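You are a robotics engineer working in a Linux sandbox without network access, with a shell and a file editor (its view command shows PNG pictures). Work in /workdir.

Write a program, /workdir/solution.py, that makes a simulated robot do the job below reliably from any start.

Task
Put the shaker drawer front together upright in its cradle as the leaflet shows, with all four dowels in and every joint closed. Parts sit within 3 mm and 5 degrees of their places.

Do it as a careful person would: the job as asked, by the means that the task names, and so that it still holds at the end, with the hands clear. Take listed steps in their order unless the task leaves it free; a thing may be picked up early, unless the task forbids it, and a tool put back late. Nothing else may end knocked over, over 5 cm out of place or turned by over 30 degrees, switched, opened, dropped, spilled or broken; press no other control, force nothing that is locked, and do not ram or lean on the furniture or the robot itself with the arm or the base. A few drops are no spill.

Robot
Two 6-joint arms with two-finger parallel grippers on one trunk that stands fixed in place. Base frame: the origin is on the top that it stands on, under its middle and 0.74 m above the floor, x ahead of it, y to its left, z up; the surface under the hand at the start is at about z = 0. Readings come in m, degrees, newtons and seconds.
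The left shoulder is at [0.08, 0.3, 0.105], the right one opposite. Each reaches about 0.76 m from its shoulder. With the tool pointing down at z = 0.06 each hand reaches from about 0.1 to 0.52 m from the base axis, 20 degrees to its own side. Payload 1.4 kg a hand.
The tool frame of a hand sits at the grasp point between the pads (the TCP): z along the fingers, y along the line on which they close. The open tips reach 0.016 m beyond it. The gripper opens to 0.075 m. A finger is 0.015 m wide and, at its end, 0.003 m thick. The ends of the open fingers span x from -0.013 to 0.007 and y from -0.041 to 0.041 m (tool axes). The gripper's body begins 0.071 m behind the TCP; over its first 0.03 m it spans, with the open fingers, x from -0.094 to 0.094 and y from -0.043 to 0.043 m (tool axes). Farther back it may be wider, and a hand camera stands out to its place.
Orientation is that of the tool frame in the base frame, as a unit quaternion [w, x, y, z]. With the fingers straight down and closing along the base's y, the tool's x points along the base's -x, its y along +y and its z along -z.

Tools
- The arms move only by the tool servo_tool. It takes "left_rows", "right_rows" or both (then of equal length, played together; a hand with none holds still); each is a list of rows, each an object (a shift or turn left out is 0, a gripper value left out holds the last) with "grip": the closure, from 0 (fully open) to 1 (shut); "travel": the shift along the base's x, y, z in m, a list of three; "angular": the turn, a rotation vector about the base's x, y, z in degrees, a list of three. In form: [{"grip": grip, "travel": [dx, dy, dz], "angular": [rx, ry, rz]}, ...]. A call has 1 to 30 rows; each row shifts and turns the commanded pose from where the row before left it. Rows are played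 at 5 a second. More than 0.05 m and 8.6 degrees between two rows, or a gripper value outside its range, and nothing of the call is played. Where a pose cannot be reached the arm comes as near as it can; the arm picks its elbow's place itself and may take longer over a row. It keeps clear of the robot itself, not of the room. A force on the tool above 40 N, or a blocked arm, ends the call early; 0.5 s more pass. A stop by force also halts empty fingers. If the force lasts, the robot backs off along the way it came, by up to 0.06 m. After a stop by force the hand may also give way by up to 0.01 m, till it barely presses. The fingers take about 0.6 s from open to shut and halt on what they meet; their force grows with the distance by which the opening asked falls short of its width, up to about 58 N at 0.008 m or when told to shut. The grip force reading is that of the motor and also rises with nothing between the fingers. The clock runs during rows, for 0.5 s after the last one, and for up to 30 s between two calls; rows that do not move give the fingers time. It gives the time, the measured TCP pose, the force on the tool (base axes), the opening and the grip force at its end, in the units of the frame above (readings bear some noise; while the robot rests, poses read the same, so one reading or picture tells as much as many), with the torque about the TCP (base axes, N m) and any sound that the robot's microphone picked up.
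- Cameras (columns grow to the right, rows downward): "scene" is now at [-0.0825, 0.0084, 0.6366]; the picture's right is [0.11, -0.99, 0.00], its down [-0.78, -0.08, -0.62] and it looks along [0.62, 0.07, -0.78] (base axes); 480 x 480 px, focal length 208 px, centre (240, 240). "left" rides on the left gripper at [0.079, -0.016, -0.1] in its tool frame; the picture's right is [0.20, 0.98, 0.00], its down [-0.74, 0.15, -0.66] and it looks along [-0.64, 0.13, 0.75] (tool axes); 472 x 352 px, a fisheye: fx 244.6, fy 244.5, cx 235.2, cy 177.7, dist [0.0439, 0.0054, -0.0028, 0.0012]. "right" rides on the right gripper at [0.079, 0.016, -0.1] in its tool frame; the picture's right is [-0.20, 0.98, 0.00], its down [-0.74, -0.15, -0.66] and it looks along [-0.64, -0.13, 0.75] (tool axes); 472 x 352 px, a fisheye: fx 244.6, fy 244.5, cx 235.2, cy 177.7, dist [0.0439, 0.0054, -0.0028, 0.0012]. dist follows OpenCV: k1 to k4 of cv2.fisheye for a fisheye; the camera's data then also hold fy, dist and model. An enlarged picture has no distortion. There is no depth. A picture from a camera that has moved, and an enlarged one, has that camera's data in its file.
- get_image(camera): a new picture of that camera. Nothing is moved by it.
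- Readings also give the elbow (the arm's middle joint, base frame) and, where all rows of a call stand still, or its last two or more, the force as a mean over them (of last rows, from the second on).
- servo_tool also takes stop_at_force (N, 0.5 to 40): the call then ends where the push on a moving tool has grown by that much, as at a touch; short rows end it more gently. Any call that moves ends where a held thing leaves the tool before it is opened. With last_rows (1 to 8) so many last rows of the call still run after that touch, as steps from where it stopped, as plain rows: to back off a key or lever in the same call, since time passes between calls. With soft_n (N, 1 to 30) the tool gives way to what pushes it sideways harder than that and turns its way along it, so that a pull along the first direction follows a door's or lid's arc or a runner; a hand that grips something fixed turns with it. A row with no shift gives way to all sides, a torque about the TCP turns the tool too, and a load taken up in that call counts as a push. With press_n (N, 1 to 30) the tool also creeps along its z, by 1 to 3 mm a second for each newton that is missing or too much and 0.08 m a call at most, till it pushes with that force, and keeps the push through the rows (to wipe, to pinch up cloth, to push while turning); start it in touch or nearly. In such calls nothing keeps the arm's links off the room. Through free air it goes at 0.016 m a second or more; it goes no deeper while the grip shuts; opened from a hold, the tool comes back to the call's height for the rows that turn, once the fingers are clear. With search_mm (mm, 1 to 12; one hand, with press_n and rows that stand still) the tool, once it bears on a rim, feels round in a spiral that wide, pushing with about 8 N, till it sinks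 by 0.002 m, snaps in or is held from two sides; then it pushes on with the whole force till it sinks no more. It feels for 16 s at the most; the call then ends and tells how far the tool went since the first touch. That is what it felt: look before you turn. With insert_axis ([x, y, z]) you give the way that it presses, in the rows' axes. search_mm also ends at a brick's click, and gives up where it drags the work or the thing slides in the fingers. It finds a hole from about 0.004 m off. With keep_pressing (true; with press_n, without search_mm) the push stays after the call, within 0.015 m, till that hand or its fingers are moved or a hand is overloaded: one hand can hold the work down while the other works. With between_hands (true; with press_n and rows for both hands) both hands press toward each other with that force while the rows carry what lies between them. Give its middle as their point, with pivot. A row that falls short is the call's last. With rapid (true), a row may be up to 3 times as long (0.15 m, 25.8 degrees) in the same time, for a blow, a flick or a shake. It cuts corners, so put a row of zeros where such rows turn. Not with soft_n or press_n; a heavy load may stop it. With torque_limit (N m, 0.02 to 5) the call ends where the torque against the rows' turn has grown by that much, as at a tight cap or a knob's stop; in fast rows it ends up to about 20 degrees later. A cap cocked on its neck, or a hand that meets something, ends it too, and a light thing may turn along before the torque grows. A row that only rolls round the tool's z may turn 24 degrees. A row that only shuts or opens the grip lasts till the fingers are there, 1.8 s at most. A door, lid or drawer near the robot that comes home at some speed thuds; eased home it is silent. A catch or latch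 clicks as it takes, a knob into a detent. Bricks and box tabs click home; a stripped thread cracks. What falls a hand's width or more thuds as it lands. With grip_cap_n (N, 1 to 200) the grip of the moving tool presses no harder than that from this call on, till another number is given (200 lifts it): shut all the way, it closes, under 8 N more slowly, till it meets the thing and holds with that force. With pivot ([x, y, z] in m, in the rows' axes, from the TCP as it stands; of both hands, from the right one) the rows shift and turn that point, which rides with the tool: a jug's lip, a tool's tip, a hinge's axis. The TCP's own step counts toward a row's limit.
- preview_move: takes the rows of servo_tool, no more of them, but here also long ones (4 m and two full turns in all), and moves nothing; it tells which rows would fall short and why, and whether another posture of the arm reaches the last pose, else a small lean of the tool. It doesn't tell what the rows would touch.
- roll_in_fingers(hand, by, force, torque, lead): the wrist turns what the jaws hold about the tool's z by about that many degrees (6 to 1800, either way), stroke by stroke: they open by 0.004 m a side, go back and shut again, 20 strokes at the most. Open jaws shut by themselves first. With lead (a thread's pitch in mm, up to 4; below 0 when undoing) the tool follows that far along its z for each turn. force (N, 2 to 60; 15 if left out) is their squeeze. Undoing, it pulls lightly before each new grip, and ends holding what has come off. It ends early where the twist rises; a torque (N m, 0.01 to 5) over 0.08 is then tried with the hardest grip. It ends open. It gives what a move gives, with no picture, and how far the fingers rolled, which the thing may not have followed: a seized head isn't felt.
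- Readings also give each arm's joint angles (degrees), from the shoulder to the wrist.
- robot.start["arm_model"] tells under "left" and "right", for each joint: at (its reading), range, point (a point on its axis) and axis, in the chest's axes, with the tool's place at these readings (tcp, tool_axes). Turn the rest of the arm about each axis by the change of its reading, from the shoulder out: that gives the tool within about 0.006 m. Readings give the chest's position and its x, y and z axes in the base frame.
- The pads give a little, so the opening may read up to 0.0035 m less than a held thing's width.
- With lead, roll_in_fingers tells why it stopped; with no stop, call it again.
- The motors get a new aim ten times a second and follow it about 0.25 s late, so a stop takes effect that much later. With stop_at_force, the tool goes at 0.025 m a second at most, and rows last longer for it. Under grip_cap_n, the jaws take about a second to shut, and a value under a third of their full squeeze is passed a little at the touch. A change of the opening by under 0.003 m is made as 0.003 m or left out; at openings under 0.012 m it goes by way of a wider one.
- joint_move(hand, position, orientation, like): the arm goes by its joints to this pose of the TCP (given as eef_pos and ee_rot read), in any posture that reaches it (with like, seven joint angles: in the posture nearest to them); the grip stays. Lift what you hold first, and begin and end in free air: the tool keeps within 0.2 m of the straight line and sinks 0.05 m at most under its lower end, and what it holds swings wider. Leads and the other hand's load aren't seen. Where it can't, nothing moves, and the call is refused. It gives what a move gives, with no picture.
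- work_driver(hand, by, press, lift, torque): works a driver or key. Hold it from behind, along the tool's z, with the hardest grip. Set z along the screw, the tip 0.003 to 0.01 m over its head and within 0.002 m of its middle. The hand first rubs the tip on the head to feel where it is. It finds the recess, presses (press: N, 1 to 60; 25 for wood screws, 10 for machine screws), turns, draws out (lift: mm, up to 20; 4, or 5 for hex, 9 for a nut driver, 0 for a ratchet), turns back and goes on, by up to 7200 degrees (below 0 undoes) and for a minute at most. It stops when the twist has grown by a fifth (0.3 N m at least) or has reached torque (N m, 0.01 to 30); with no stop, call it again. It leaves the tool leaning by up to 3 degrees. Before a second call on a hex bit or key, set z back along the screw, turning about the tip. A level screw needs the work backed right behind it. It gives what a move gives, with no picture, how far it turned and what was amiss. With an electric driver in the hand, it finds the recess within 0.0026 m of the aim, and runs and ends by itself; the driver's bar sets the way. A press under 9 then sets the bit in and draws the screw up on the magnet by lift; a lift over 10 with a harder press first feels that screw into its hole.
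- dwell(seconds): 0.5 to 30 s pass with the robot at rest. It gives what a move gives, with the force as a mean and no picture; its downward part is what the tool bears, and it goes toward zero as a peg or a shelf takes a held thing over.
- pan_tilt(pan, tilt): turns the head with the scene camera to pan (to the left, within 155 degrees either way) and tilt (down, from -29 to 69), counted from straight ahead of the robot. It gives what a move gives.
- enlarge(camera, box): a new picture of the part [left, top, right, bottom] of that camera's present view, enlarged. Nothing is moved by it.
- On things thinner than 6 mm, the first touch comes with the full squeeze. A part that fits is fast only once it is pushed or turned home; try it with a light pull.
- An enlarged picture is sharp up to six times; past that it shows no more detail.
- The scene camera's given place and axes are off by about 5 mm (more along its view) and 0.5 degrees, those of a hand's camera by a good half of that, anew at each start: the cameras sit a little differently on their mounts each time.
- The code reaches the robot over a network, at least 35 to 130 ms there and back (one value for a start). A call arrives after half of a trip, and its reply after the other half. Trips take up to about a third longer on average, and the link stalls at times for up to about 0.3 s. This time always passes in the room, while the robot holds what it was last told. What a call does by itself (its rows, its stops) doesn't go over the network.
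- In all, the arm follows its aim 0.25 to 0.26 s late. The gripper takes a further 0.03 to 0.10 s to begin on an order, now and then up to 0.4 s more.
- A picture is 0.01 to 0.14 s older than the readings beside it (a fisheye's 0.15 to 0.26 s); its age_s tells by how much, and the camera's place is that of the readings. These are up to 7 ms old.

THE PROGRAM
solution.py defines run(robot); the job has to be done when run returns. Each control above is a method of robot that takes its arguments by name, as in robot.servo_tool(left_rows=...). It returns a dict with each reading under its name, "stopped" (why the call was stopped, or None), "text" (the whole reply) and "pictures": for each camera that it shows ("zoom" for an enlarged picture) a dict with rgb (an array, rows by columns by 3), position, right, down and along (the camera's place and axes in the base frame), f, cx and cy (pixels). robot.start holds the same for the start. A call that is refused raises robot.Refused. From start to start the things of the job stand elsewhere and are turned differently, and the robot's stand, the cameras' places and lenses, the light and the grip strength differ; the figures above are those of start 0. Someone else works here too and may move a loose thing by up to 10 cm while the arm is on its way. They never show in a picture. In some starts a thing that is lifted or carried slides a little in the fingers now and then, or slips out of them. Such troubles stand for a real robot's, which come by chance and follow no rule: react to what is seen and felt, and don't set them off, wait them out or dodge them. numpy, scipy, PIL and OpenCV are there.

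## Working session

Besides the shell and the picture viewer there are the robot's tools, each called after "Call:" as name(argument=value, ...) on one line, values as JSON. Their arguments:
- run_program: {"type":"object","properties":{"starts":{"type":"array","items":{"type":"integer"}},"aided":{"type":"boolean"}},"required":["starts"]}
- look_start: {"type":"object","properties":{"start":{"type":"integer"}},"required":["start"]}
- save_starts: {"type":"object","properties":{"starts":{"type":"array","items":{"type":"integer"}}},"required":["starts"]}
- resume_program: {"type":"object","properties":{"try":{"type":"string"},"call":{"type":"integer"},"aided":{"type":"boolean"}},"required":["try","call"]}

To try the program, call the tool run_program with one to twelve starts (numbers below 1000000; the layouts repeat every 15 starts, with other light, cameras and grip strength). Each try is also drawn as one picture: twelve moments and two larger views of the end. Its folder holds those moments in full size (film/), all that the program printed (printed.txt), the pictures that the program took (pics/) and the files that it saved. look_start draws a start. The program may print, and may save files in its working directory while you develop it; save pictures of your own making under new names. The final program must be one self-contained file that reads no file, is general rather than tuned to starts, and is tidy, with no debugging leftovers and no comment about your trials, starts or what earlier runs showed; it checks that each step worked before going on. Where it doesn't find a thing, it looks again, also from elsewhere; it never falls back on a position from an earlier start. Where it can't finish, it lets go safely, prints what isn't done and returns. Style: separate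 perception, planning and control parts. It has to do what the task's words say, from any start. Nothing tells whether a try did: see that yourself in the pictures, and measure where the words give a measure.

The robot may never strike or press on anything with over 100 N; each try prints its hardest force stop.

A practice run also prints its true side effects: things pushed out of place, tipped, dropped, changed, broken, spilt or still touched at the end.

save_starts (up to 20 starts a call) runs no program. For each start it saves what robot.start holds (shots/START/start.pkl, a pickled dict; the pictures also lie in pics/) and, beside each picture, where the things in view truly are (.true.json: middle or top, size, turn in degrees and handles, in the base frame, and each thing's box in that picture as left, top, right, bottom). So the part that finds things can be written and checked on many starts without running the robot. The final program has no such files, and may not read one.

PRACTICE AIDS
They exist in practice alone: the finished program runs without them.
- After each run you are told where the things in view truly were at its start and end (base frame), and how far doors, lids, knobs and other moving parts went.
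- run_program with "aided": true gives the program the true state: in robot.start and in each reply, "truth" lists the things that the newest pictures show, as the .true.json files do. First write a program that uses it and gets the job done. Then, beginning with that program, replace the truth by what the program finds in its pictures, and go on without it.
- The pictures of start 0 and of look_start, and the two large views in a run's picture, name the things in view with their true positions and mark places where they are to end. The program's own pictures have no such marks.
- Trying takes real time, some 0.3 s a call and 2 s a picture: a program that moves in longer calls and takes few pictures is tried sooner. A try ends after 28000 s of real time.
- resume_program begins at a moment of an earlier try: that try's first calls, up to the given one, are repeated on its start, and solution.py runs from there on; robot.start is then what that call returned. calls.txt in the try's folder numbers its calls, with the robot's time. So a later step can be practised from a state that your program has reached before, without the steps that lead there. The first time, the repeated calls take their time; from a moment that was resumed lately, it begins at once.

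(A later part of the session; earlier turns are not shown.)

```bash
cd /workdir && cat src/c_search.py src/d_world.py
```

```text
from b_edges import *
# ======================================================================================
# Perception: searching the table for things whose place is not known
# ======================================================================================

WORK_AREA = np.array([[-0.3, -1.1], [0.95, 1.1]])
TINT_SPREAD = np.array([0.04, 0.05, 0.06], np.float32)


def grid_over(area, spacing):
    xs, ys = (np.arange(low, high, spacing) for low, high in area.T)
    return np.stack(np.meshgrid(xs, ys, indexing="ij"), -1)


class TableMap:
    """How likely each pixel of a picture is to show each material, and how far the table reaches."""

    def __init__(self, picture, table=None):
        self.picture = picture
        tints = tint_of(cv2.GaussianBlur(picture.rgb.astype(np.float32), (0, 0), 1.0))
        grid = grid_over(WORK_AREA, 0.01)
        grid = np.dstack([grid, np.zeros(grid.shape[:2])])
        samples = self._lookup(tints, grid[(grid[..., 0] > 0.1) & (np.abs(grid[..., 1]) < 0.5)], np.nan)
        tints -= np.median(samples[samples[:, 0] < np.nanpercentile(samples[:, 0], 20) + 0.06], axis=0)
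        distances = np.array([np.min([(((tints - tint) / TINT_SPREAD) ** 2).sum(-1) for tint in pair], axis=0)
                              for pair in TINT_TABLE[:ROOM].astype(np.float32)])
        distances[TABLE] *= 0.4
        likelihood = np.exp(-0.5 * (distances - distances.min(0)))
        self.maps = dict(zip(MATERIALS, likelihood ** 2), table=likelihood[TABLE] / likelihood.sum(0))
        self.maps["panel"] = self.maps["paper"] = np.maximum(self.maps["panel"], self.maps["paper"])
        self.table = self._bounds(grid) if table is None else table
        on_table = self._table_mask()
        for material in ("wood", "brown", "dowel", "panel"):
            self.maps[material] = self.maps[material] * on_table

    def _bounds(self, grid):
        patches, _ = ndimage.label(ndimage.binary_opening(self.at("table", grid) > 0.5, np.ones((3, 3))))
        top = grid[(patches > 0) & (np.bincount(patches.ravel())[patches] > 60)][:, :2]
        return np.percentile(top, (0.5, 99.5), axis=0) + [[-0.01], [0.01]]

    def _table_mask(self):
        columns, rows = np.meshgrid(np.arange(self.picture.width), np.arange(self.picture.height))
        rays, eye = self.picture.rays(np.c_[columns.ravel(), rows.ravel()] + 0.5), self.picture.frame.T[:3, 3]
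        hits = eye[:2] + rays[:, :2] * eye[2] / np.maximum(-rays[:, 2:], 1e-6)
        return ((hits > self.table[0]) & (hits < self.table[1])).all(1).reshape(rows.shape)

    def _lookup(self, image, points, outside):
        pixels = self.picture.project(points)
        inside = self.picture.contains(pixels)
        columns, rows = np.moveaxis(np.where(inside[..., None], pixels, 0).astype(int), -1, 0)
        values = image[rows, columns]
        values[~inside] = outside
        return values

    def at(self, material, points):
        return self._lookup(self.maps[material], points, 0.0)

    def explain(self, shape, T):
        """Takes the pixels of a known thing out of the search."""
        pixels = self.picture.project(transform(T, shape.skin(0.03)))
        outline = cv2.convexHull((pixels - 0.5).round().astype(np.int32))
        for material, likelihood in self.maps.items():
            if material != "table":
                cv2.fillConvexPoly(likelihood, outline, 0.0)

    def merits(self, shape, attitude, places):
        """How well the box around a shape matches the picture at each (x, y, yaw), from 0 to 1."""
        middle, half = (shape.low + shape.high) / 2, (shape.high - shape.low) / 2
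        signs, faces, lengths = [], [], []
        for axis, a, b in itertools.product(range(3), SIDES, SIDES):
            count = 1 + int(half[axis] / 0.035)
            for along in (np.arange(count) + 0.5) / count * 2 - 1:
                signs.append(np.roll([along, a, b], axis))
                faces.append(((axis + 1) % 3 + 3 * (a > 0), (axis + 2) % 3 + 3 * (b > 0)))
                lengths.append(half[axis] / count)
        signs, faces = np.array(signs), np.array(faces)
        yaws = about(2, places[:, 2])
        R = yaws @ attitude[:3, :3]
        centres = yaws @ transform(attitude, middle) + places * [1, 1, 0]
        eye = np.einsum("nji,nj->ni", R, self.picture.frame.T[:3, 3] - centres)
        facing = np.c_[eye < -half, eye > half]
        weights = (facing[:, faces[:, 0]] != facing[:, faces[:, 1]]) * lengths

        def seen(material, points):
            return self.at(material, centres[:, None] + points @ R.transpose(0, 2, 1))

        inner, outer = signs * np.maximum(half - 4 * MM, 0.3 * half), signs * (half + 6 * MM)
        rim = seen(shape.material, inner) * (1 - seen(shape.material, outer)) * (0.4 + 0.6 * seen("table", outer))
        filled = seen(shape.material, inner[::3] * 0.5).mean(1)
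        return 0.8 * (rim * weights).sum(1) / weights.sum(1) + 0.2 * filled

    def find(self, shape, attitude, contents, yaws):
        """The best pose on the table, and its merit, for a shape that rests in the given attitude.

        `contents` lists what stands in it, as shapes with their poses in the shape's axes."""
        def merits_of(places):
            own = np.concatenate([self.merits(shape, attitude, chunk)
                                  for chunk in np.array_split(places, len(places) // 4000 + 1)])
            best = np.argsort(-own)[:3000]
            if contents:
                held = np.mean([self.merits(part, attitude @ at, places[best]) for part, at in contents], axis=0)
                return places[best], np.sqrt(own[best] * held)
            return places[best], own[best]

        size = np.linalg.norm(shape.high - shape.low)
        spacing, turn_step = np.clip(size / 25, 3 * MM, 12 * MM), min(0.025 / size, 15 * DEG)
        grid = grid_over(self.table + [[0.03], [-0.03]], spacing).reshape(-1, 2)
        middle = np.c_[grid, np.full(len(grid), transform(attitude, (shape.low + shape.high) / 2)[2])]
        likely = sum(self.at(material, middle) for material in {shape.material, *(p.material for p, _ in contents)})
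        grid = grid[likely > 0.4]
        if not len(grid):
            return attitude, 0.0
        places, merits = merits_of(np.vstack([np.c_[grid, np.full(len(grid), yaw)]
                                              for yaw in np.arange(*yaws, turn_step)]))
        steps = np.array(list(itertools.product((-1, 0, 1), repeat=3))) * (spacing, spacing, turn_step)
        for scale in (0.5, 0.3, 0.15):
            places, merits = merits_of((places[np.argsort(-merits)[:25], None] + scale * steps).reshape(-1, 3))
        return flat_pose(*places[merits.argmax()]) @ attitude, merits.max()
from c_search import *
# ======================================================================================
# Perception: what is known of where everything is
# ======================================================================================

HALF_X, HALF_Y, HALF_Z = turn(x=math.pi), turn(y=math.pi), turn(z=math.pi)
CONTENTS = {STILE_HOLDER: [("stile", STILE, shift(-0.085, 0, 0.064)), ("muntin", MUNTIN, shift(0, 0, 0.064)),
                           ("stile", STILE, shift(0.085, 0, 0.064) @ HALF_Z)],
            PANEL_HOLDER: [("panel", PANEL, shift(0, e * 0.042, 0.0604)) for e in SIDES],
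            DOWEL_HOLDER: [("dowel", DOWEL, shift(x * MM, 0, 0.025)) for x in (-60, -20, 20, 60)]}
ROLLS = {RAIL: turn(x=math.pi / 2), STILE: turn(z=math.pi / 2), MUNTIN: turn(z=math.pi / 2)}  # onto the next side
WELL_SEEN, UNSEEN = 0.5, 0.25  # shares of an outline that are found where a thing is there, and where it is gone
ENOUGH_POINTS = 12  # of an outline, to tell the one from the other
TOOL_DOUBT = spread(2.5, 0.6)  # how far off a tool may be in a fit that looks right

# How far a part in the work may be from its place, along and about its own axes, in mm and degrees.
PLAY = {RAIL: (0.8, 0.4, 20, 0.3, 3, 0.15), STILE: (0.7, 0.5, 20, 0.3, 0.5, 1), MUNTIN: (30, 0.5, 20, 0.3, 0.5, 2),
        PANEL: (3, 0.5, 100, 0.4, 3, 0.3), DOWEL: (0.8, 0.6, 20, 1, 1, 5)}
DOWEL_ROOM = 2 * MM  # by which a dowel goes deeper than half its length


class Placement(Frame):
    """A frame with the belief of how it stands on a base frame or, without one, in the world.

    `slack` is the uncertainty that comes on top from one look to the next, and `doubt` is how far the
    frame may be off when the pictures speak against the belief. Both are given in the frame's own axes."""

    def __init__(self, relative, covariance, slack, base=None, doubt=np.zeros((6, 6))):
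        self.relative, self.covariance, self.slack, self.base, self.doubt = relative, covariance, slack, base, doubt
        self.predict()

    def ride(self):
        self.T = self.relative if self.base is None else self.base.T @ self.relative

    def predict(self):
        if self.base is not None:
            self.base.predict()
        self.ride()
        return self.T

    def tie(self):
        return Tie(self, self.covariance + self.slack, self.base, self.relative)

    def confined(self, relative):
        """The nearest pose that the frame can have."""
        return relative

    def put(self, T):
        self.relative = self.confined(T if self.base is None else inverse(self.base.T) @ T)
        self.ride()

    def learn(self, fit):
        self.covariance = fit.covariance(self, self.base)
        self.put(self.T)

    def move_to(self, relative):
        self.relative, self.covariance = relative, self.covariance + 0.1 * self.doubt
        self.ride()

    def redefine(self, change):
        """Puts the frame at `change` in its former axes, as for a turn that leaves a part looking the same."""
        self.relative = self.relative @ change
        self.covariance, self.slack, self.doubt = seen_from(change, self.covariance, self.slack, self.doubt)
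        self.ride()


class Seating(Placement):
    """The placement of a part in the work, whose joints leave it little play."""

    def __init__(self, relative, nominal, play, base):
        self.nominal, self.play = nominal, np.array(play) * STEP_UNITS
        covariance = np.diag(np.minimum(self.play, (2.5, 1, 0.6, 1, 0.5, 1) * STEP_UNITS) ** 2)
        doubt = np.diag(np.minimum(self.play, (8, 1, play[2] / 3, 1, 1.5, 1) * STEP_UNITS) ** 2)
        super().__init__(self.confined(relative, 1.0), covariance, 0.02 * covariance, base, doubt)

    def confined(self, relative, leeway=2.0):
        T = nudged(self.nominal, np.clip(step_between(self.nominal, relative), -leeway * self.play, leeway * self.play))
        T[2, 3] = max(T[2, 3], self.nominal[2, 3] - DOWEL_ROOM)
        return T


def seen_from(T, *covariances):
    """Covariances of a frame, put into the axes of a frame that rides on it at T."""
    return [carried(T) @ covariance @ carried(T).T for covariance in covariances]


class ToolPlacement(Placement):
    """Where a tool truly is for given joint readings: a Kalman filter over the errors of the arm.

    Its state is an offset and a give under load for each joint, a shift of the arm's foot, and a
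    further error of each joint that changes as the arm moves."""

    STEADY = np.r_[np.array([1.2, 1.2, 1.2, 2, 2, 2]) * DEG, np.array([0, 0.15, 0.2, 0.8, 0.8, 0.8]) * DEG,
                   np.array([7, 7, 3]) * MM]
    USUAL_GIVE = 0.07 * DEG  # of shoulder and elbow, for each N m
    WANDER = np.array([0.25, 0.25, 0.3, 0.5, 0.5, 0.5]) * DEG

    def __init__(self, chain, q):
        self.nominal, self.chain, self.q, self.base = chain, copy.copy(chain), q, None
        self.state, self.errors = np.zeros(21), np.diag(np.r_[self.STEADY, self.WANDER] ** 2)
        self.state[7:9], self.push = self.USUAL_GIVE, 0.0
        self.predict()

    def _mixing(self, q):
        load = self.chain.weight_torques(q) + self.chain.force_torques(q, self.push * UP)
        return np.hstack([np.eye(6), np.diag(load), np.zeros((6, 3)), np.eye(6)])

    def joint_errors(self, q):
        return self._mixing(q) @ self.state

    def pose_at(self, q):
        return self.chain.forward(q + self.joint_errors(q))

    def readings_for(self, posture):
        """The joint readings at which the arm truly has this posture."""
        return posture - self.joint_errors(posture - self.joint_errors(posture))

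    def moved_to(self, q):
        kept = np.r_[np.ones(15), np.full(6, math.exp(-np.linalg.norm(q - self.q) / (60 * DEG)))]
        self.state, self.q = self.state * kept, q
        renewed = np.diag(np.r_[self.STEADY, self.WANDER] ** 2 * (1 - kept ** 2))
        self.errors = self.errors * np.outer(kept, kept) + renewed
        self.loosen(0.15)

    def loosen(self, share):
        """Allows for a change in the arm that its readings do not show, as from a load or a push."""
        now = np.diag(self.errors)[15:]
        self.errors[15:, 15:] += np.diag((share * self.WANDER) ** 2 * np.maximum(1 - now / (2 * self.WANDER) ** 2, 0))

    def predict(self):
        self.T = self.pose_at(self.q)
        return self.T

    def _slope(self):
        H = self.chain.jacobian(self.q + self.joint_errors(self.q)) @ self._mixing(self.q)
        H[:3, 12:15] = self.T[:3, :3].T
        return H

    def tie(self):
        H = self._slope()
        return Tie(self, H @ self.errors @ H.T + spread(0.05, 0.02), None, self.pose_at(self.q))

    def learn(self, fit):
        H = self._slope()
        expected = H @ self.errors @ H.T + spread(0.05, 0.02)
        gain = self.errors @ H.T @ np.linalg.inv(expected)
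        for _ in range(2):
            self.state = self.state + gain @ step_between(self.pose_at(self.q), self.T)
            self.chain.base = self.nominal.base + self.state[12:15]
        self.errors = self.errors - gain @ (expected - fit.covariance(self)) @ gain.T
        off = self.joint_errors(self.q)
        self.chain.low, self.chain.high = self.nominal.low + np.maximum(off, 0), self.nominal.high + np.minimum(off, 0)


class Thing(Body):
    """A body of the job. `support` is the thing or arm that it rests in, or None for the table.

    `seen` is the share of its outline that the last telling pictures bore out, and `home` is where it was found."""

    def __init__(self, name, shape):
        super().__init__(name, shape, None)
        self.support, self.home, self.seen = None, None, 1.0

    def stand(self, T):
        covariance, slack, doubt = seen_from(pose(T[:3, :3]), spread((10, 10, 0.2), (0.2, 0.2, 5)),
                                             spread((0.2, 0.2, 0), (0, 0, 0.05)), spread((8, 8, 0), (0, 0, 4)))
        lengthwise = spread((35 if self.shape is RAIL else 0, 0, 0), 0)
        self.frame, self.support = Placement(T, covariance, slack, None, doubt + lengthwise), None

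    def rest_in(self, holder, relative):
        self.frame = Placement(relative, spread((0.7, 0.5, 0.3), (1.5, 1.0, 1.0)), spread(0.1, 0.15), holder.frame,
                               spread((2, 2, 5), 2.5))
        self.support = holder

    def sit_in(self, cradle, nominal):
        self.frame = Seating(inverse(cradle.T) @ self.frame.predict(), nominal, PLAY[self.shape], cradle.frame)
        self.support = cradle

    def ride_on(self, arm):
        """The fingers centre a part and square it up. It can still slide along their pads and turn between them."""
        relative = inverse(arm.T) @ self.T
        closing = relative[1, :3]
        squared = closing * [1, 1, 0] if self.shape is DOWEL else closing * (np.abs(closing) == np.abs(closing).max())
        relative = pose(rotation(np.cross(relative[:3, :3] @ unit(squared), [0, 1, 0]))) @ relative
        relative[1, 3] = 0.0
        covariance, slack, doubt = seen_from(relative, spread((1.2, 0.3, 1.2), (0.5, 2, 0.5)),
                                             spread((0.2, 0.04, 0.2), (0.08, 0.3, 0.08)),
                                             spread((8, 0.1, 9), (0.2, 6, 0.2)))
        self.frame, self.support = Placement(relative, covariance, slack, arm.tool, doubt), arm


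class World:
    """The things of the job."""

    def __init__(self):
        self.leaflet, self.cradle = Thing("leaflet", LEAFLET), Thing("cradle", CRADLE)
        self.holders = [Thing(name, shape) for name, shape in (
            ("stile holder", STILE_HOLDER), ("panel holder", PANEL_HOLDER), ("dowel holder", DOWEL_HOLDER))]
        self.parts = [Thing("rail", RAIL) for _ in range(2)]
        for holder in self.holders:
            for name, shape, _ in CONTENTS[holder.shape]:
                self.parts.append(Thing(name, shape))
                self.parts[-1].support = holder
        self.everything = [self.leaflet, self.cradle] + self.parts[:2] + self.holders + self.parts[2:]
        self.table, self.table_top = None, None

    def set_table(self, bounds):
        self.table = bounds
        self.table_top = Body("table", Shape([box(*bounds.T / MM, (-20, 0), "table")]), Frame(np.eye(4)))

    def things(self):
        """The things whose place is known, each with its pose brought up to date."""
        known = [thing for thing in self.everything if thing.frame is not None]
        for thing in known:
            if isinstance(thing.support, Thing):
                thing.frame.base = thing.support.frame
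            thing.frame.predict()
        return known

    def contents(self, holder):
        return [part for part in self.parts if part.support is holder]

    def misplaced(self):
        """The things that the pictures do not show where they should be, but for those that go with another."""
        gone = [thing for thing in self.everything
                if thing.support is None and (not thing.frame or thing.seen < WELL_SEEN)]
        return gone + [part for part in self.parts
                       if isinstance(part.support, Thing) and part.support not in gone and part.seen < UNSEEN]


class Sighting:
    """Brings the beliefs into line with pictures that were all taken while nothing moved."""

    def __init__(self, world, robot_bodies, pictures):
        self.things, self.pictures, self.last = world.things(), list(pictures), None
        self.scene = self.things + robot_bodies + [world.table_top]
        for picture in self.pictures:
            picture.frame.predict()

    def fit(self, bodies, reaches):
        views = [(picture, [body for body in bodies if shows(picture, body)]) for picture in self.pictures]
        frames = [picture.frame for picture in self.pictures] + [body.frame for _, shown in views for body in shown]
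        for frame in frames:
            if frame.base is not None and frame.base not in frames:
                frames.append(frame.base)
        self.last = Fit(views, self.scene, [frame.tie() for frame in dict.fromkeys(frames)]).run(reaches)
        for thing in self.things:
            if thing.frame not in frames:
                thing.frame.ride()

    def doubtful(self):
        """The things that the pictures should show clearly, and do not show where the last fit has them."""
        supports = [(thing, *self.last.support(thing)) for thing in self.things]
        return [thing for thing, share, count in supports if count >= ENOUGH_POINTS and share < WELL_SEEN]

    def try_poses(self, thing, poses, looseness, margin, reaches=(6, 3, 2)):
        """Moves the thing to the best of these poses, each refined by a fit, if the pictures bear that one
        out better by `margin` than the pose that the thing is believed to have. Tells whether they did."""
        frame, believed, results = thing.frame, thing.frame.relative, []
        frame.ride()
        for T, extra in [(frame.T, 0.0)] + [(T, looseness) for T in poses]:
            frame.put(T)
            tie = Tie(frame, frame.covariance + frame.slack + extra, frame.base)
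            fit = Fit([(picture, [thing]) for picture in self.pictures], self.scene, [tie]).run(reaches)
            results.append((fit.evidence(), frame.T))
        evidence, T = max(results[1:], key=lambda result: result[0])
        is_better = evidence > results[0][0] + margin + 0.05 * abs(evidence)
        if is_better:
            frame.put(T)
            frame.covariance = frame.covariance + looseness
        else:
            frame.relative, frame.T = believed, results[0][1]
        for other in self.things:
            if other.support is thing:
                other.frame.ride()
        return is_better

    def search_near(self, thing):
        """Looks for a thing all around its believed pose. Tells whether it had moved."""
        frame = thing.frame
        frame.ride()
        outlines = [Outline(picture, thing, self.scene, 10.0) for picture in self.pictures]
        outlines = [outline for outline in outlines if len(outline.points)]
        if not outlines:
            return False
        poses = best_poses(frame.T, frame.doubt, lambda poses: sum(outline.merits(poses) for outline in outlines))
        return self.try_poses(thing, poses, 0.1 * frame.doubt, 8)

    def tell_side(self, part):
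        """Checks which way round its length a loose part is. Tells whether that is not as believed so far."""
        if part.shape not in ROLLS or isinstance(part.frame, Seating):
            return False
        rolls = [np.linalg.matrix_power(ROLLS[part.shape], quarters) for quarters in (2, 1, 3)]
        if part.support:
            return part.shape is not MUNTIN and self.try_poses(part, [part.T @ rolls[0]], spread(0.5, 0.5), 12, (2, 2))
        believed, eye, results = part.frame, self.pictures[0].frame.T[:3, 3], []
        for T in [believed.T @ roll for roll in [np.eye(4)] + rolls]:
            T[:3, 3] += (T[:3, 3] - eye) * (np.abs(T[2, :3]) @ part.shape.high - T[2, 3]) / (T[2, 3] - eye[2])
            part.stand(T)
            self.search_near(part)
            fit = Fit([(picture, [part]) for picture in self.pictures], self.scene, [part.frame.tie()]).run((3, 2))
            results.append((fit.evidence(), part.frame))
        evidence, frame = max(results[1:], key=lambda result: result[0])
        is_better = evidence > results[0][0] + 12 + 0.05 * abs(evidence)
        part.frame = frame if is_better else believed
        part.frame.put(part.T)
        return is_better

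    def search_tool(self, tool, bodies):
        """Tries other poses of a tool, in case its camera has taken some edges for their neighbours."""
        outlines = [o for o in self.last.outlines
                    if o.picture.frame.base is tool and tool not in (o.body.frame, o.body.frame.base)]
        if sum(len(o.points) for o in outlines) < 3 * ENOUGH_POINTS:
            return
        begun, evidence = {frame: frame.T for frame in self.last.frames}, self.last.evidence()
        results = [(evidence + 10 + 0.03 * abs(evidence), self.last, begun)]
        for T in best_poses(tool.T, TOOL_DOUBT, lambda poses: sum(
                o.merits(tool.T @ np.linalg.inv(poses) @ o.body.T) for o in outlines)):
            for frame, at in begun.items():
                frame.T = T @ inverse(begun[tool]) @ at if tool in (frame, frame.base) else at
            self.fit(bodies, (3, 3, 2))
            results.append((self.last.evidence(), self.last, {frame: frame.T for frame in self.last.frames}))
        _, self.last, poses = max(results, key=lambda result: result[0])
        for frame, T in poses.items():
            frame.T = T

    def settle(self, extra_bodies=()):
        """Searches for the things that do not fit, leaves out those that still do not, and learns from the rest."""
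        bodies = self.things + list(extra_bodies)
        suspects = self.doubtful()
        if suspects:
            self.fit([body for body in bodies if body not in suspects], (4, 2))
            for thing in suspects:
                self.search_near(thing)
            self.fit(bodies, (4, 3, 2))
            suspects = self.doubtful()
        for thing in self.things:
            share, count = self.last.support(thing)
            if count >= ENOUGH_POINTS:
                thing.seen = share
        if suspects:
            self.fit([body for body in bodies if body not in suspects], (3, 2))
        self.accept()

    def accept(self):
        for frame in self.last.frames:
            frame.learn(self.last)


def best_poses(T, doubt, merits):
    """A few poses around T, within the doubt, that have the best merits. They are found in ever closer samples."""
    random, along_axes = np.random.default_rng(0), np.diag(np.sqrt(np.diag(doubt)))[:3]
    steps, straight = np.zeros((1, 6)), (np.linspace(-3, 3, 140)[:, None, None] * along_axes).reshape(-1, 6)
    for scale, count in ((1.0, 1300), (0.3, 600), (0.1, 300)):
        offsets = scale * random.multivariate_normal(np.zeros(6), doubt, count)
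        steps = np.vstack([steps, steps[random.integers(len(steps), size=count)] + offsets]
                          + [steps[0] + straight] * (scale > 0.1))
        poses = np.tile(np.eye(4), (len(steps), 1, 1))
        poses[:, :3, :3], poses[:, :3, 3] = Rotation.from_rotvec(steps[:, 3:]).as_matrix(), steps[:, :3]
        oddness = (steps @ np.linalg.pinv(doubt) * steps).sum(1)
        best = np.argsort(0.5 * oddness - merits(T @ poses))[:12]
        steps, poses = steps[best], T @ poses[best]
    return poses[::5]


def shows(picture, body):
    """Whether a body lies in a picture, at least in part, and large enough to be measured."""
    local = transform(inverse(picture.frame.T) @ body.T, body.shape.skin(0.03))
    pixels = picture.pixels(local[local[:, 2] > 0.02])
    return picture.contains(pixels).sum() > 0 and np.ptp(pixels, axis=0).max() > 14
```

```bash
cd /workdir && cat src/e_space.py src/f_plans.py
```

```text
from d_world import *
# ======================================================================================
# Planning: free space and paths through it
# ======================================================================================

PARKED = np.radians([0, -35, 95, 15, 0, 0])
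LINKS = [Shape([box((-r, r), (-r, r), (-r, length + r), "robot")]) for r, length in ((42, 264), (38, 252), (45, 74))]
ARM_FOOT = Shape([box((-48, 48), (-48, 48), (0, 140), "robot"), box((-40, 40), (-100, 100), (0, 8), "robot")])
POLE = Shape([box((-25, 25), (-25, 25), (0, 700), "robot"), box((-50, 50), (-50, 50), (0, 60), "robot")])
STALK = Shape([box((-15, 70), (-22, 22), (-140, -112), "robot"), box((62, 96), (-32, 32), (-120, -83), "robot")])
NOTICED = 0.04  # clearances beyond this are all alike


def gripper_bodies(tool, opening):
    """The gripper as bodies on the tool's frame."""
    fingers = [Body("finger", FINGERS[side], tool, shift(y=side * opening / 2)) for side in SIDES]
    return fingers + [Body("palm", PALM, tool), Body("camera", STALK, tool)]


def link_bodies(chain, q):
    """The links of an arm between its foot and its gripper."""
    return [Body("link", shape, Frame(pose(about(2, q[0]) @ about(1, pitch), place)))
            for shape, pitch, place in zip(LINKS, chain.pitches(q), chain.joints_at(q))]


def tool_spheres(opening, camera):
    """Centres and radii of spheres that cover the gripper, in the tool's axes."""
    fingers = np.vstack([FINGERS[side].skin(0.012) + [0, side * opening / 2, 0] for side in SIDES])
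    palm = np.array(list(itertools.product((-75, -40, -5), (-28, 0, 28), (-85,)))) * MM
    motor = np.array([(-44, 0, z) for z in (-115, -145)]) * MM
    stalk = np.linspace(motor[1], camera, 6)[2:-1]
    groups = ((fingers, np.clip(-0.08 * fingers[:, 2], 1 * MM, 4 * MM)), (palm, 0.026), (motor, 0.038),
              (stalk, 0.013), (camera[None], 0.022))
    return np.vstack([g for g, _ in groups]), np.concatenate([np.broadcast_to(r, len(g)) for g, r in groups])


class Obstacles:
    """Bodies as sets of boxes, and perhaps the table, for telling how far spheres are from them."""

    def __init__(self, bodies, table=None):
        self.table, self.bodies = table, []
        for body in bodies:
            corners = body.corners()
            boxes = [(s.centre, s.half) for s in body.shape.solids]
            self.bodies.append((corners.min(0), corners.max(0), inverse(body.T), *map(np.array, zip(*boxes))))

    def gaps(self, centres, radii):
        """The least gap for each row of spheres."""
        gaps = np.full(centres.shape[:2], NOTICED)
        if self.table is not None:
            beyond = np.maximum(self.table[0, 1] - centres[..., 1], centres[..., 1] - self.table[1, 1])
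            gaps = np.minimum(gaps, np.minimum(centres[..., 2] + 2 * MM, 0.08 - beyond) - radii)
        flat, reach = centres.reshape(-1, 3), np.broadcast_to(radii, gaps.shape).reshape(-1)
        low, high, gaps = flat - (reach + NOTICED)[:, None], flat + (reach + NOTICED)[:, None], gaps.reshape(-1)
        lowest, highest = low.min(0), high.max(0)
        for body_low, body_high, to_body, middles, halves in self.bodies:
            if (lowest < body_high).all() and (highest > body_low).all():
                near = np.flatnonzero((low < body_high).all(1) & (high > body_low).all(1))
                out = np.abs(transform(to_body, flat[near])[:, None] - middles) - halves
                distance = np.linalg.norm(np.maximum(out, 0), axis=2) + np.minimum(out.max(2), 0)
                gaps[near] = np.minimum(gaps[near], distance.min(1) - reach[near])
        return gaps.reshape(centres.shape[:2]).min(1)


class Space:
    """Tells how clear one arm, with its gripper and load, is of the things around it."""

    def __init__(self, chain, spheres, obstacles):
        self.chain, self.obstacles = chain, obstacles
        self.centres, self.radii = spheres

    def clearance(self, q):
        """The least gap in each of the postures q."""
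        tool, joints = placed(self.chain.forward(q), self.centres), self.chain.joints_at(q)
        share = np.linspace(0, 1, 7)[:, None]
        arm = np.concatenate([joints[:, i, None] * (1 - share) + joints[:, i + 1, None] * share for i in (0, 1)], 1)
        outward = (about(2, q[:, 0]) @ about(1, q[:, 1:4].sum(1)))[:, :, 0]
        wrist = np.stack([joints[:, 3], joints[:, 3] - 0.06 * outward], 1)
        foot = np.broadcast_to(self.chain.base * np.array([[1, 1, 0.3], [1, 1, 0.8]]), (len(q), 2, 3))
        own = np.concatenate([foot, arm[:, :11]], 1)
        squares = (tool ** 2).sum(2)[:, :, None] + (own ** 2).sum(2)[:, None] - 2 * tool @ own.transpose(0, 2, 1)
        to_own = (np.sqrt(np.maximum(squares.min(2), 0)) - self.radii).min(1) - 0.048
        return np.minimum.reduce([to_own, self.obstacles.gaps(tool, self.radii),
                                  self.obstacles.gaps(np.concatenate([arm[:, 3:], wrist], 1), 0.045)])


def joint_line(a, b, step=2 * DEG):
    return np.linspace(a, b, 2 + int(np.abs(b - a).max() / step))


class PathFinder:
    """Joint paths that keep a wide berth, except near their ends, where less may be all there is."""

    def __init__(self, space, start, goal, berth, random):
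        self.space, self.chain, self.ends, self.berth = space, space.chain, np.array([start, goal]), berth
        self.end_gaps = np.minimum(space.clearance(self.ends), berth) - 3 * MM
        self.end_margins = np.minimum(self.chain.margin(self.ends), 2 * DEG) - 0.5 * DEG
        self.random = random

    def is_free(self, a, b):
        q = joint_line(a, b)
        away = np.abs(q[:, None] - self.ends).max(2)
        if (self.chain.margin(q) < self.end_margins.min()).any():
            return False
        needed = np.minimum((self.end_gaps + 0.05 * away).min(1), self.berth)
        return all((self.space.clearance(q[part]) >= needed[part]).all()
                   for part in (slice(2, None, 4), slice(None)) if len(q[part]))

    def find(self, tries=400):
        """Grows a tree of postures from either end until they meet. None if they do not."""
        start, goal = self.ends
        if self.is_free(start, goal):
            return [start, goal]
        for via in self._raised_routes():
            route = [start, *via, goal]
            if all(self.is_free(a, b) for a, b in zip(route, route[1:])):
                return self._shortened(route)
        trees = [[(end, None)] for end in self.ends]
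        for attempt in range(tries):
            near = self.ends[attempt % 2] + self.random.normal(0, 0.1 + 0.5 * self.random.random(), 6)
            tip = self._grow(trees[attempt % 2], np.clip(near, self.chain.low, self.chain.high), 25 * DEG)
            joined = tip and self._grow(trees[1 - attempt % 2], tip[0], math.inf)
            if joined:
                first, second = (tip, joined) if attempt % 2 == 0 else (joined, tip)
                return self._shortened(self._branch(first)[::-1] + self._branch(second)[1:])
        return None

    def _raised_routes(self):
        for lift in (10, 20, 35):
            yield [np.clip(q + np.radians([0, -lift, 0, 0, 0, 0]), self.chain.low, self.chain.high) for q in self.ends]

    def _grow(self, tree, toward, stride):
        parent = min(tree, key=lambda node: np.linalg.norm(node[0] - toward))
        q = parent[0] + (toward - parent[0]) * min(1.0, stride / max(np.abs(toward - parent[0]).max(), 1e-9))
        if not self.is_free(parent[0], q):
            return None
        tree.append((q, parent))
        return tree[-1]

    @staticmethod
    def _branch(node):
        postures = []
        while node:
            postures.append(node[0])
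            node = node[1]
        return postures

    def _shortened(self, route):
        kept = [0]
        while kept[-1] < len(route) - 1:
            kept.append(next(i for i in range(len(route) - 1, kept[-1], -1)
                             if i == kept[-1] + 1 or self.is_free(route[kept[-1]], route[i])))
        return [route[i] for i in kept]
from e_space import *
# ======================================================================================
# Planning: the places of the parts
# ======================================================================================

# For each kind of part: the pushes to try while it is held, the push of the fingertips afterwards, both in N,
# the x of the points that are pressed, and the greatest height over its seat at which it counts as home.
Seat = collections.namedtuple("Seat", "pushes press points home")
SEATS = {RAIL: Seat((3, 7, 12), 28, (-150 * MM, 150 * MM), 1.2 * MM),
         STILE: Seat((3, 7, 12, 18), 20, (-16 * MM,), 1.2 * MM),
         MUNTIN: Seat((3, 7, 12), 15, (0.0,), 1.2 * MM),
         PANEL: Seat((3, 7, 12), 15, (0.0,), 1.5 * MM),
         DOWEL: Seat((13, 19, 26), 32, (0.0,), 0.0)}


def about_point(point, T):
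    return pose(None, point) @ T @ pose(None, -point)


def ends_of(shape):
    """Points near the two ends of a part, in its own axes."""
    return np.array([[e * shape.high[0] * 0.85, 0, 0] for e in SIDES])


class Gate:
    """A place where a part on its way down has to enter what takes it, from no more than `play` mm off.

    `aims` lists each slot whose part takes it (None for the cradle) with the x and z of the mouth, in mm.
    The part gets there `height` mm above its seat, `aside` mm along x and tilted by `tilt` degrees about y.
    With a `pivot`, it comes down by turning about a point that many mm along x from the mouth."""

    def __init__(self, aims, height, play, aside=0.0, tilt=0.0, pivot=math.inf, depth=5.0):
        self.takers = [slot for slot, _, _ in aims]
        self.points = np.array([(x, 0, CRADLE_FLOOR + z) for _, x, z in aims]) * MM
        self.height, self.play, self.aside, self.depth = height * MM, play * MM, aside * MM, depth * MM
        self.tilt, self.pivot, self.tries = tilt * DEG, pivot * MM, 0

    def offset(self, above):
        """What takes the part from its seat to where its tips are this high over the mouths, in the cradle's axes."""
        tilted = about_point(self.points[0], turn(y=self.tilt + above / self.pivot))
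        return shift(z=above) @ tilted @ shift(self.aside, 0, self.height)

    def mouths(self, cradle):
        """Where the mouths truly are."""
        return np.array([transform(slot.assembly() if slot else cradle.T, point)
                         for slot, point in zip(self.takers, self.points)])

    def axes(self, cradle, bed):
        """The cradle's axes, moved in the level to fit the true mouths and the bottom rail `bed`."""
        found = transform(inverse(cradle.T), self.mouths(cradle))
        span = found[-1] - found[0] if len(found) > 1 else (inverse(cradle.T) @ bed.assembly())[:3, 0]
        return cradle.T @ flat_pose(*found.mean(0)[:2], math.atan2(span[1], span[0])) @ shift(*-self.points.mean(0)[:2])


class Slot:
    """The place of one part, in the cradle's axes, and the gates through which it has to be aimed on its way.

    The part is clear of everything `clear` mm above the first gate. The last gate, or else `footing`,
    tells where its seat truly is."""

    def __init__(self, name, shape, x, z, gates, clear=0.0, attitude=np.eye(4), footing=None):
        self.name, self.shape, self.gates, self.clear, self.seat = name, shape, gates, clear * MM, SEATS[shape]
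        self.footing = footing or gates[-1]
        self.nominal = shift(x * MM, 0, (CRADLE_FLOOR + z) * MM) @ attitude
        self.part, self.mendings = None, 0

    def assembly(self):
        """The cradle's axes as the part that sits here carries them."""
        return self.part.T @ inverse(self.nominal)


def panel_gates(e, muntin, stile):
    """A panel goes in one corner at a time: first into the muntin's groove, then into the stile's."""
    return [Gate([(muntin, e * 11, 140)], 99, 0.6, aside=e * 1.5, tilt=-e * 7.5, depth=7),
            Gate([(stile, e * 149, 140)], 99, 0.6, tilt=-e * 3.0, pivot=-e * 137)]


def assembly_steps():
    """The slots in the order of the leaflet."""
    names = {-1: "first", 1: "second"}
    bed = Slot("bottom rail", RAIL, 0, 25, [Gate([(None, e * 180, 22) for e in SIDES], 22, 2.5)])
    lower = {e: Slot(f"{names[e]} lower dowel", DOWEL, e * 165, 50, [Gate([(bed, e * 165, 50)], 19, 1.5)])
             for e in SIDES}
    stiles = {e: Slot(f"{names[e]} stile", STILE, e * 165, 95, [Gate([(lower[e], e * 165, 69)], 19, 1.5)], 8,
                      attitude=HALF_Z if e > 0 else np.eye(4)) for e in SIDES}
    muntin = Slot("muntin", MUNTIN, 0, 95, [Gate([(bed, 0, 50)], 8, 1.2)])
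    panels = [Slot(f"{names[e]} panel", PANEL, e * 80, 94.05, panel_gates(e, muntin, stiles[e]), 8,
                   footing=Gate([(bed, e * 80, 50)], 9, 0.6)) for e in SIDES]
    upper = {e: Slot(f"{names[e]} upper dowel", DOWEL, e * 165, 140, [Gate([(stiles[e], e * 165, 140)], 19, 1.5)], 8)
             for e in SIDES}
    top = Slot("top rail", RAIL, 0, 165, [Gate([(upper[e], e * 165, 159) for e in SIDES], 19, 1.5)], attitude=HALF_X)
    return [bed, *lower.values(), *stiles.values(), muntin, *panels, *upper.values(), top]


# ======================================================================================
# Planning: grasps
# ======================================================================================

FLIPS = np.array([np.eye(4), HALF_X, HALF_Y, HALF_Z])
SYMMETRIES = {RAIL: FLIPS[[0, 3]], STILE: FLIPS[:2], MUNTIN: FLIPS, PANEL: FLIPS,
              DOWEL: np.array([turn(z=a * DEG) @ flip for flip in FLIPS[:2] for a in range(0, 360, 10)])}
FULL_OPENING = 75 * MM
FINGER_ROOM = 16 * MM  # by which the fingers open wider than what they take
PICK_LIFT = 26 * MM
BACK_OFF = 70 * MM  # of a hand from a part that the other hand holds
TIP_EDGES = np.array([[3.0, 0, 10.6], [-8.0, 0, 10.6]]) * MM  # the middles of the edges of the shut fingers' end
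STIFFNESS = np.array([80.0, 80.0, 80.0, 10.0, 10.0, 10.0])  # of the joints, in N m a radian


class Grasp:
    """A pose of the tool on a part, the width that it holds, and how unwelcome it is."""

    def __init__(self, T, width, cost=0.0):
        self.T, self.width, self.cost = T, width, cost

    def on(self, flip):
        """The same grasp on the part turned over in a way that leaves it looking the same."""
        return Grasp(flip @ self.T, self.width, self.cost)


def pinches(attitude, points, width, tilts, set_back=(0,), cost=0.0):
    """Grasps from above that close along y, at points (x, z) of the part turned into this attitude."""
    return [Grasp(attitude @ shift(x * MM, 0, z * MM) @ turn(y=math.pi - tilt * DEG) @ shift(z=-back * MM), width * MM,
                  cost + (x / 60) ** 2 + min(((tilt - 15) / 30) ** 2, 2.0 + (tilt - 15) / 60) + 0.4 * back)
            for (x, z), tilt, back in itertools.product(points, range(*tilts, 5), set_back)]


def grasps_of(shape):
    quarter, upright = turn(z=math.pi / 2), np.eye(4)
    along_rail = range(-100, 101, 20)
    if shape is RAIL:
        grasps = [g for flip in FLIPS[:2] for g in pinches(flip, [(x, 6) for x in along_rail], 19, (-20, 70))]
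        grasps += [g for e in SIDES for g in pinches(turn(x=e * math.pi / 2), [(x, 4) for x in along_rail[1::2]], 50,
                                                     (-10, 45), cost=3.0)]
    elif shape is STILE:
        grasps = [g for flip in FLIPS[[0, 3]] for g in pinches(flip @ quarter, [(0, 30)], 50, (-20, 135), (0, 4))
                  + pinches(flip, [(0, 30)], 19, (-20, 135), cost=0.5)]
    elif shape is MUNTIN:
        grasps = (pinches(quarter, [(0, 30)], 40, (-20, 135), (0, 4))
                  + pinches(upright, [(0, 30)], 19, (-20, 135), cost=0.5))
    elif shape is PANEL:
        grasps = pinches(upright, list(itertools.product(range(-56, 57, 14), (42, 30, 18, 6))), 5.8, (-30, 115))
    else:
        grasps = pinches(upright, [(0, 15.5)], 9.5, (-20, 135), (0, 7))
    centres, radii = tool_spheres(0.0, np.array([0.079, 0.0, -0.1]))
    behind = radii > 0.01
    gaps = Obstacles([Body("part", shape, Frame(np.eye(4)))]).gaps(
        placed(np.array([g.T for g in grasps]), centres[behind]), radii[behind])
    return [grasp for grasp, gap in zip(grasps, gaps) if gap > 4 * MM]


GRASPS = {shape: grasps_of(shape) for shape in SYMMETRIES}


def strain(margins, gaps=NOTICED):
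    """How unwelcome postures are that come this near to the joints' limits and to other things."""
    cost = (np.maximum(14 * DEG - margins, 0) / (6 * DEG)) ** 2 + (np.maximum(12 * MM - gaps, 0) / (8 * MM)) ** 2
    return np.where((margins > 2 * DEG) & (gaps > 1 * MM), cost, np.inf)


def reach_costs(chain, camera, obstacles, shape, poses, grasps):
    """For each grasp: the least strain of holding the part in all these poses, and the turn of the part, among
    those that leave it looking the same, for which that holds. Without obstacles, only the joints count."""
    flips = SYMMETRIES[shape]
    q = chain.solve(np.array(poses)[:, None, None] @ flips[:, None] @ np.array([grasp.T for grasp in grasps]))
    margins = chain.margin(q).min(0)
    gaps, widths = np.full(margins.shape, NOTICED), np.array([grasp.width for grasp in grasps])
    for width in set(widths) if obstacles else ():
        chosen = (margins > 2 * DEG) & (widths == width)
        if chosen.any():
            space = Space(chain, tool_spheres(width + FINGER_ROOM, camera), obstacles)
            gaps[chosen] = np.min([space.clearance(postures[chosen]) for postures in q], axis=0)
    costs = strain(margins, gaps) + 0.1 * (q[0, ..., 4] ** 2 + q[0, ..., 5] ** 2)
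    return costs.min(0), flips[costs.argmin(0)]


def eased(chain, T, room=0.5 * DEG):
    """The tool pose T, leaned out from the shoulder as far as the joints need it."""
    out = unit((T[:3, 3] - chain.base) * [1, 1, 0])
    poses = np.array([about_point(T[:3, 3], pose(rotation(np.cross(out, UP) * a * DEG))) @ T for a in range(0, 60, 2)])
    return poses[np.argmax(np.minimum(chain.margin(chain.solve(poses)), room))]
```

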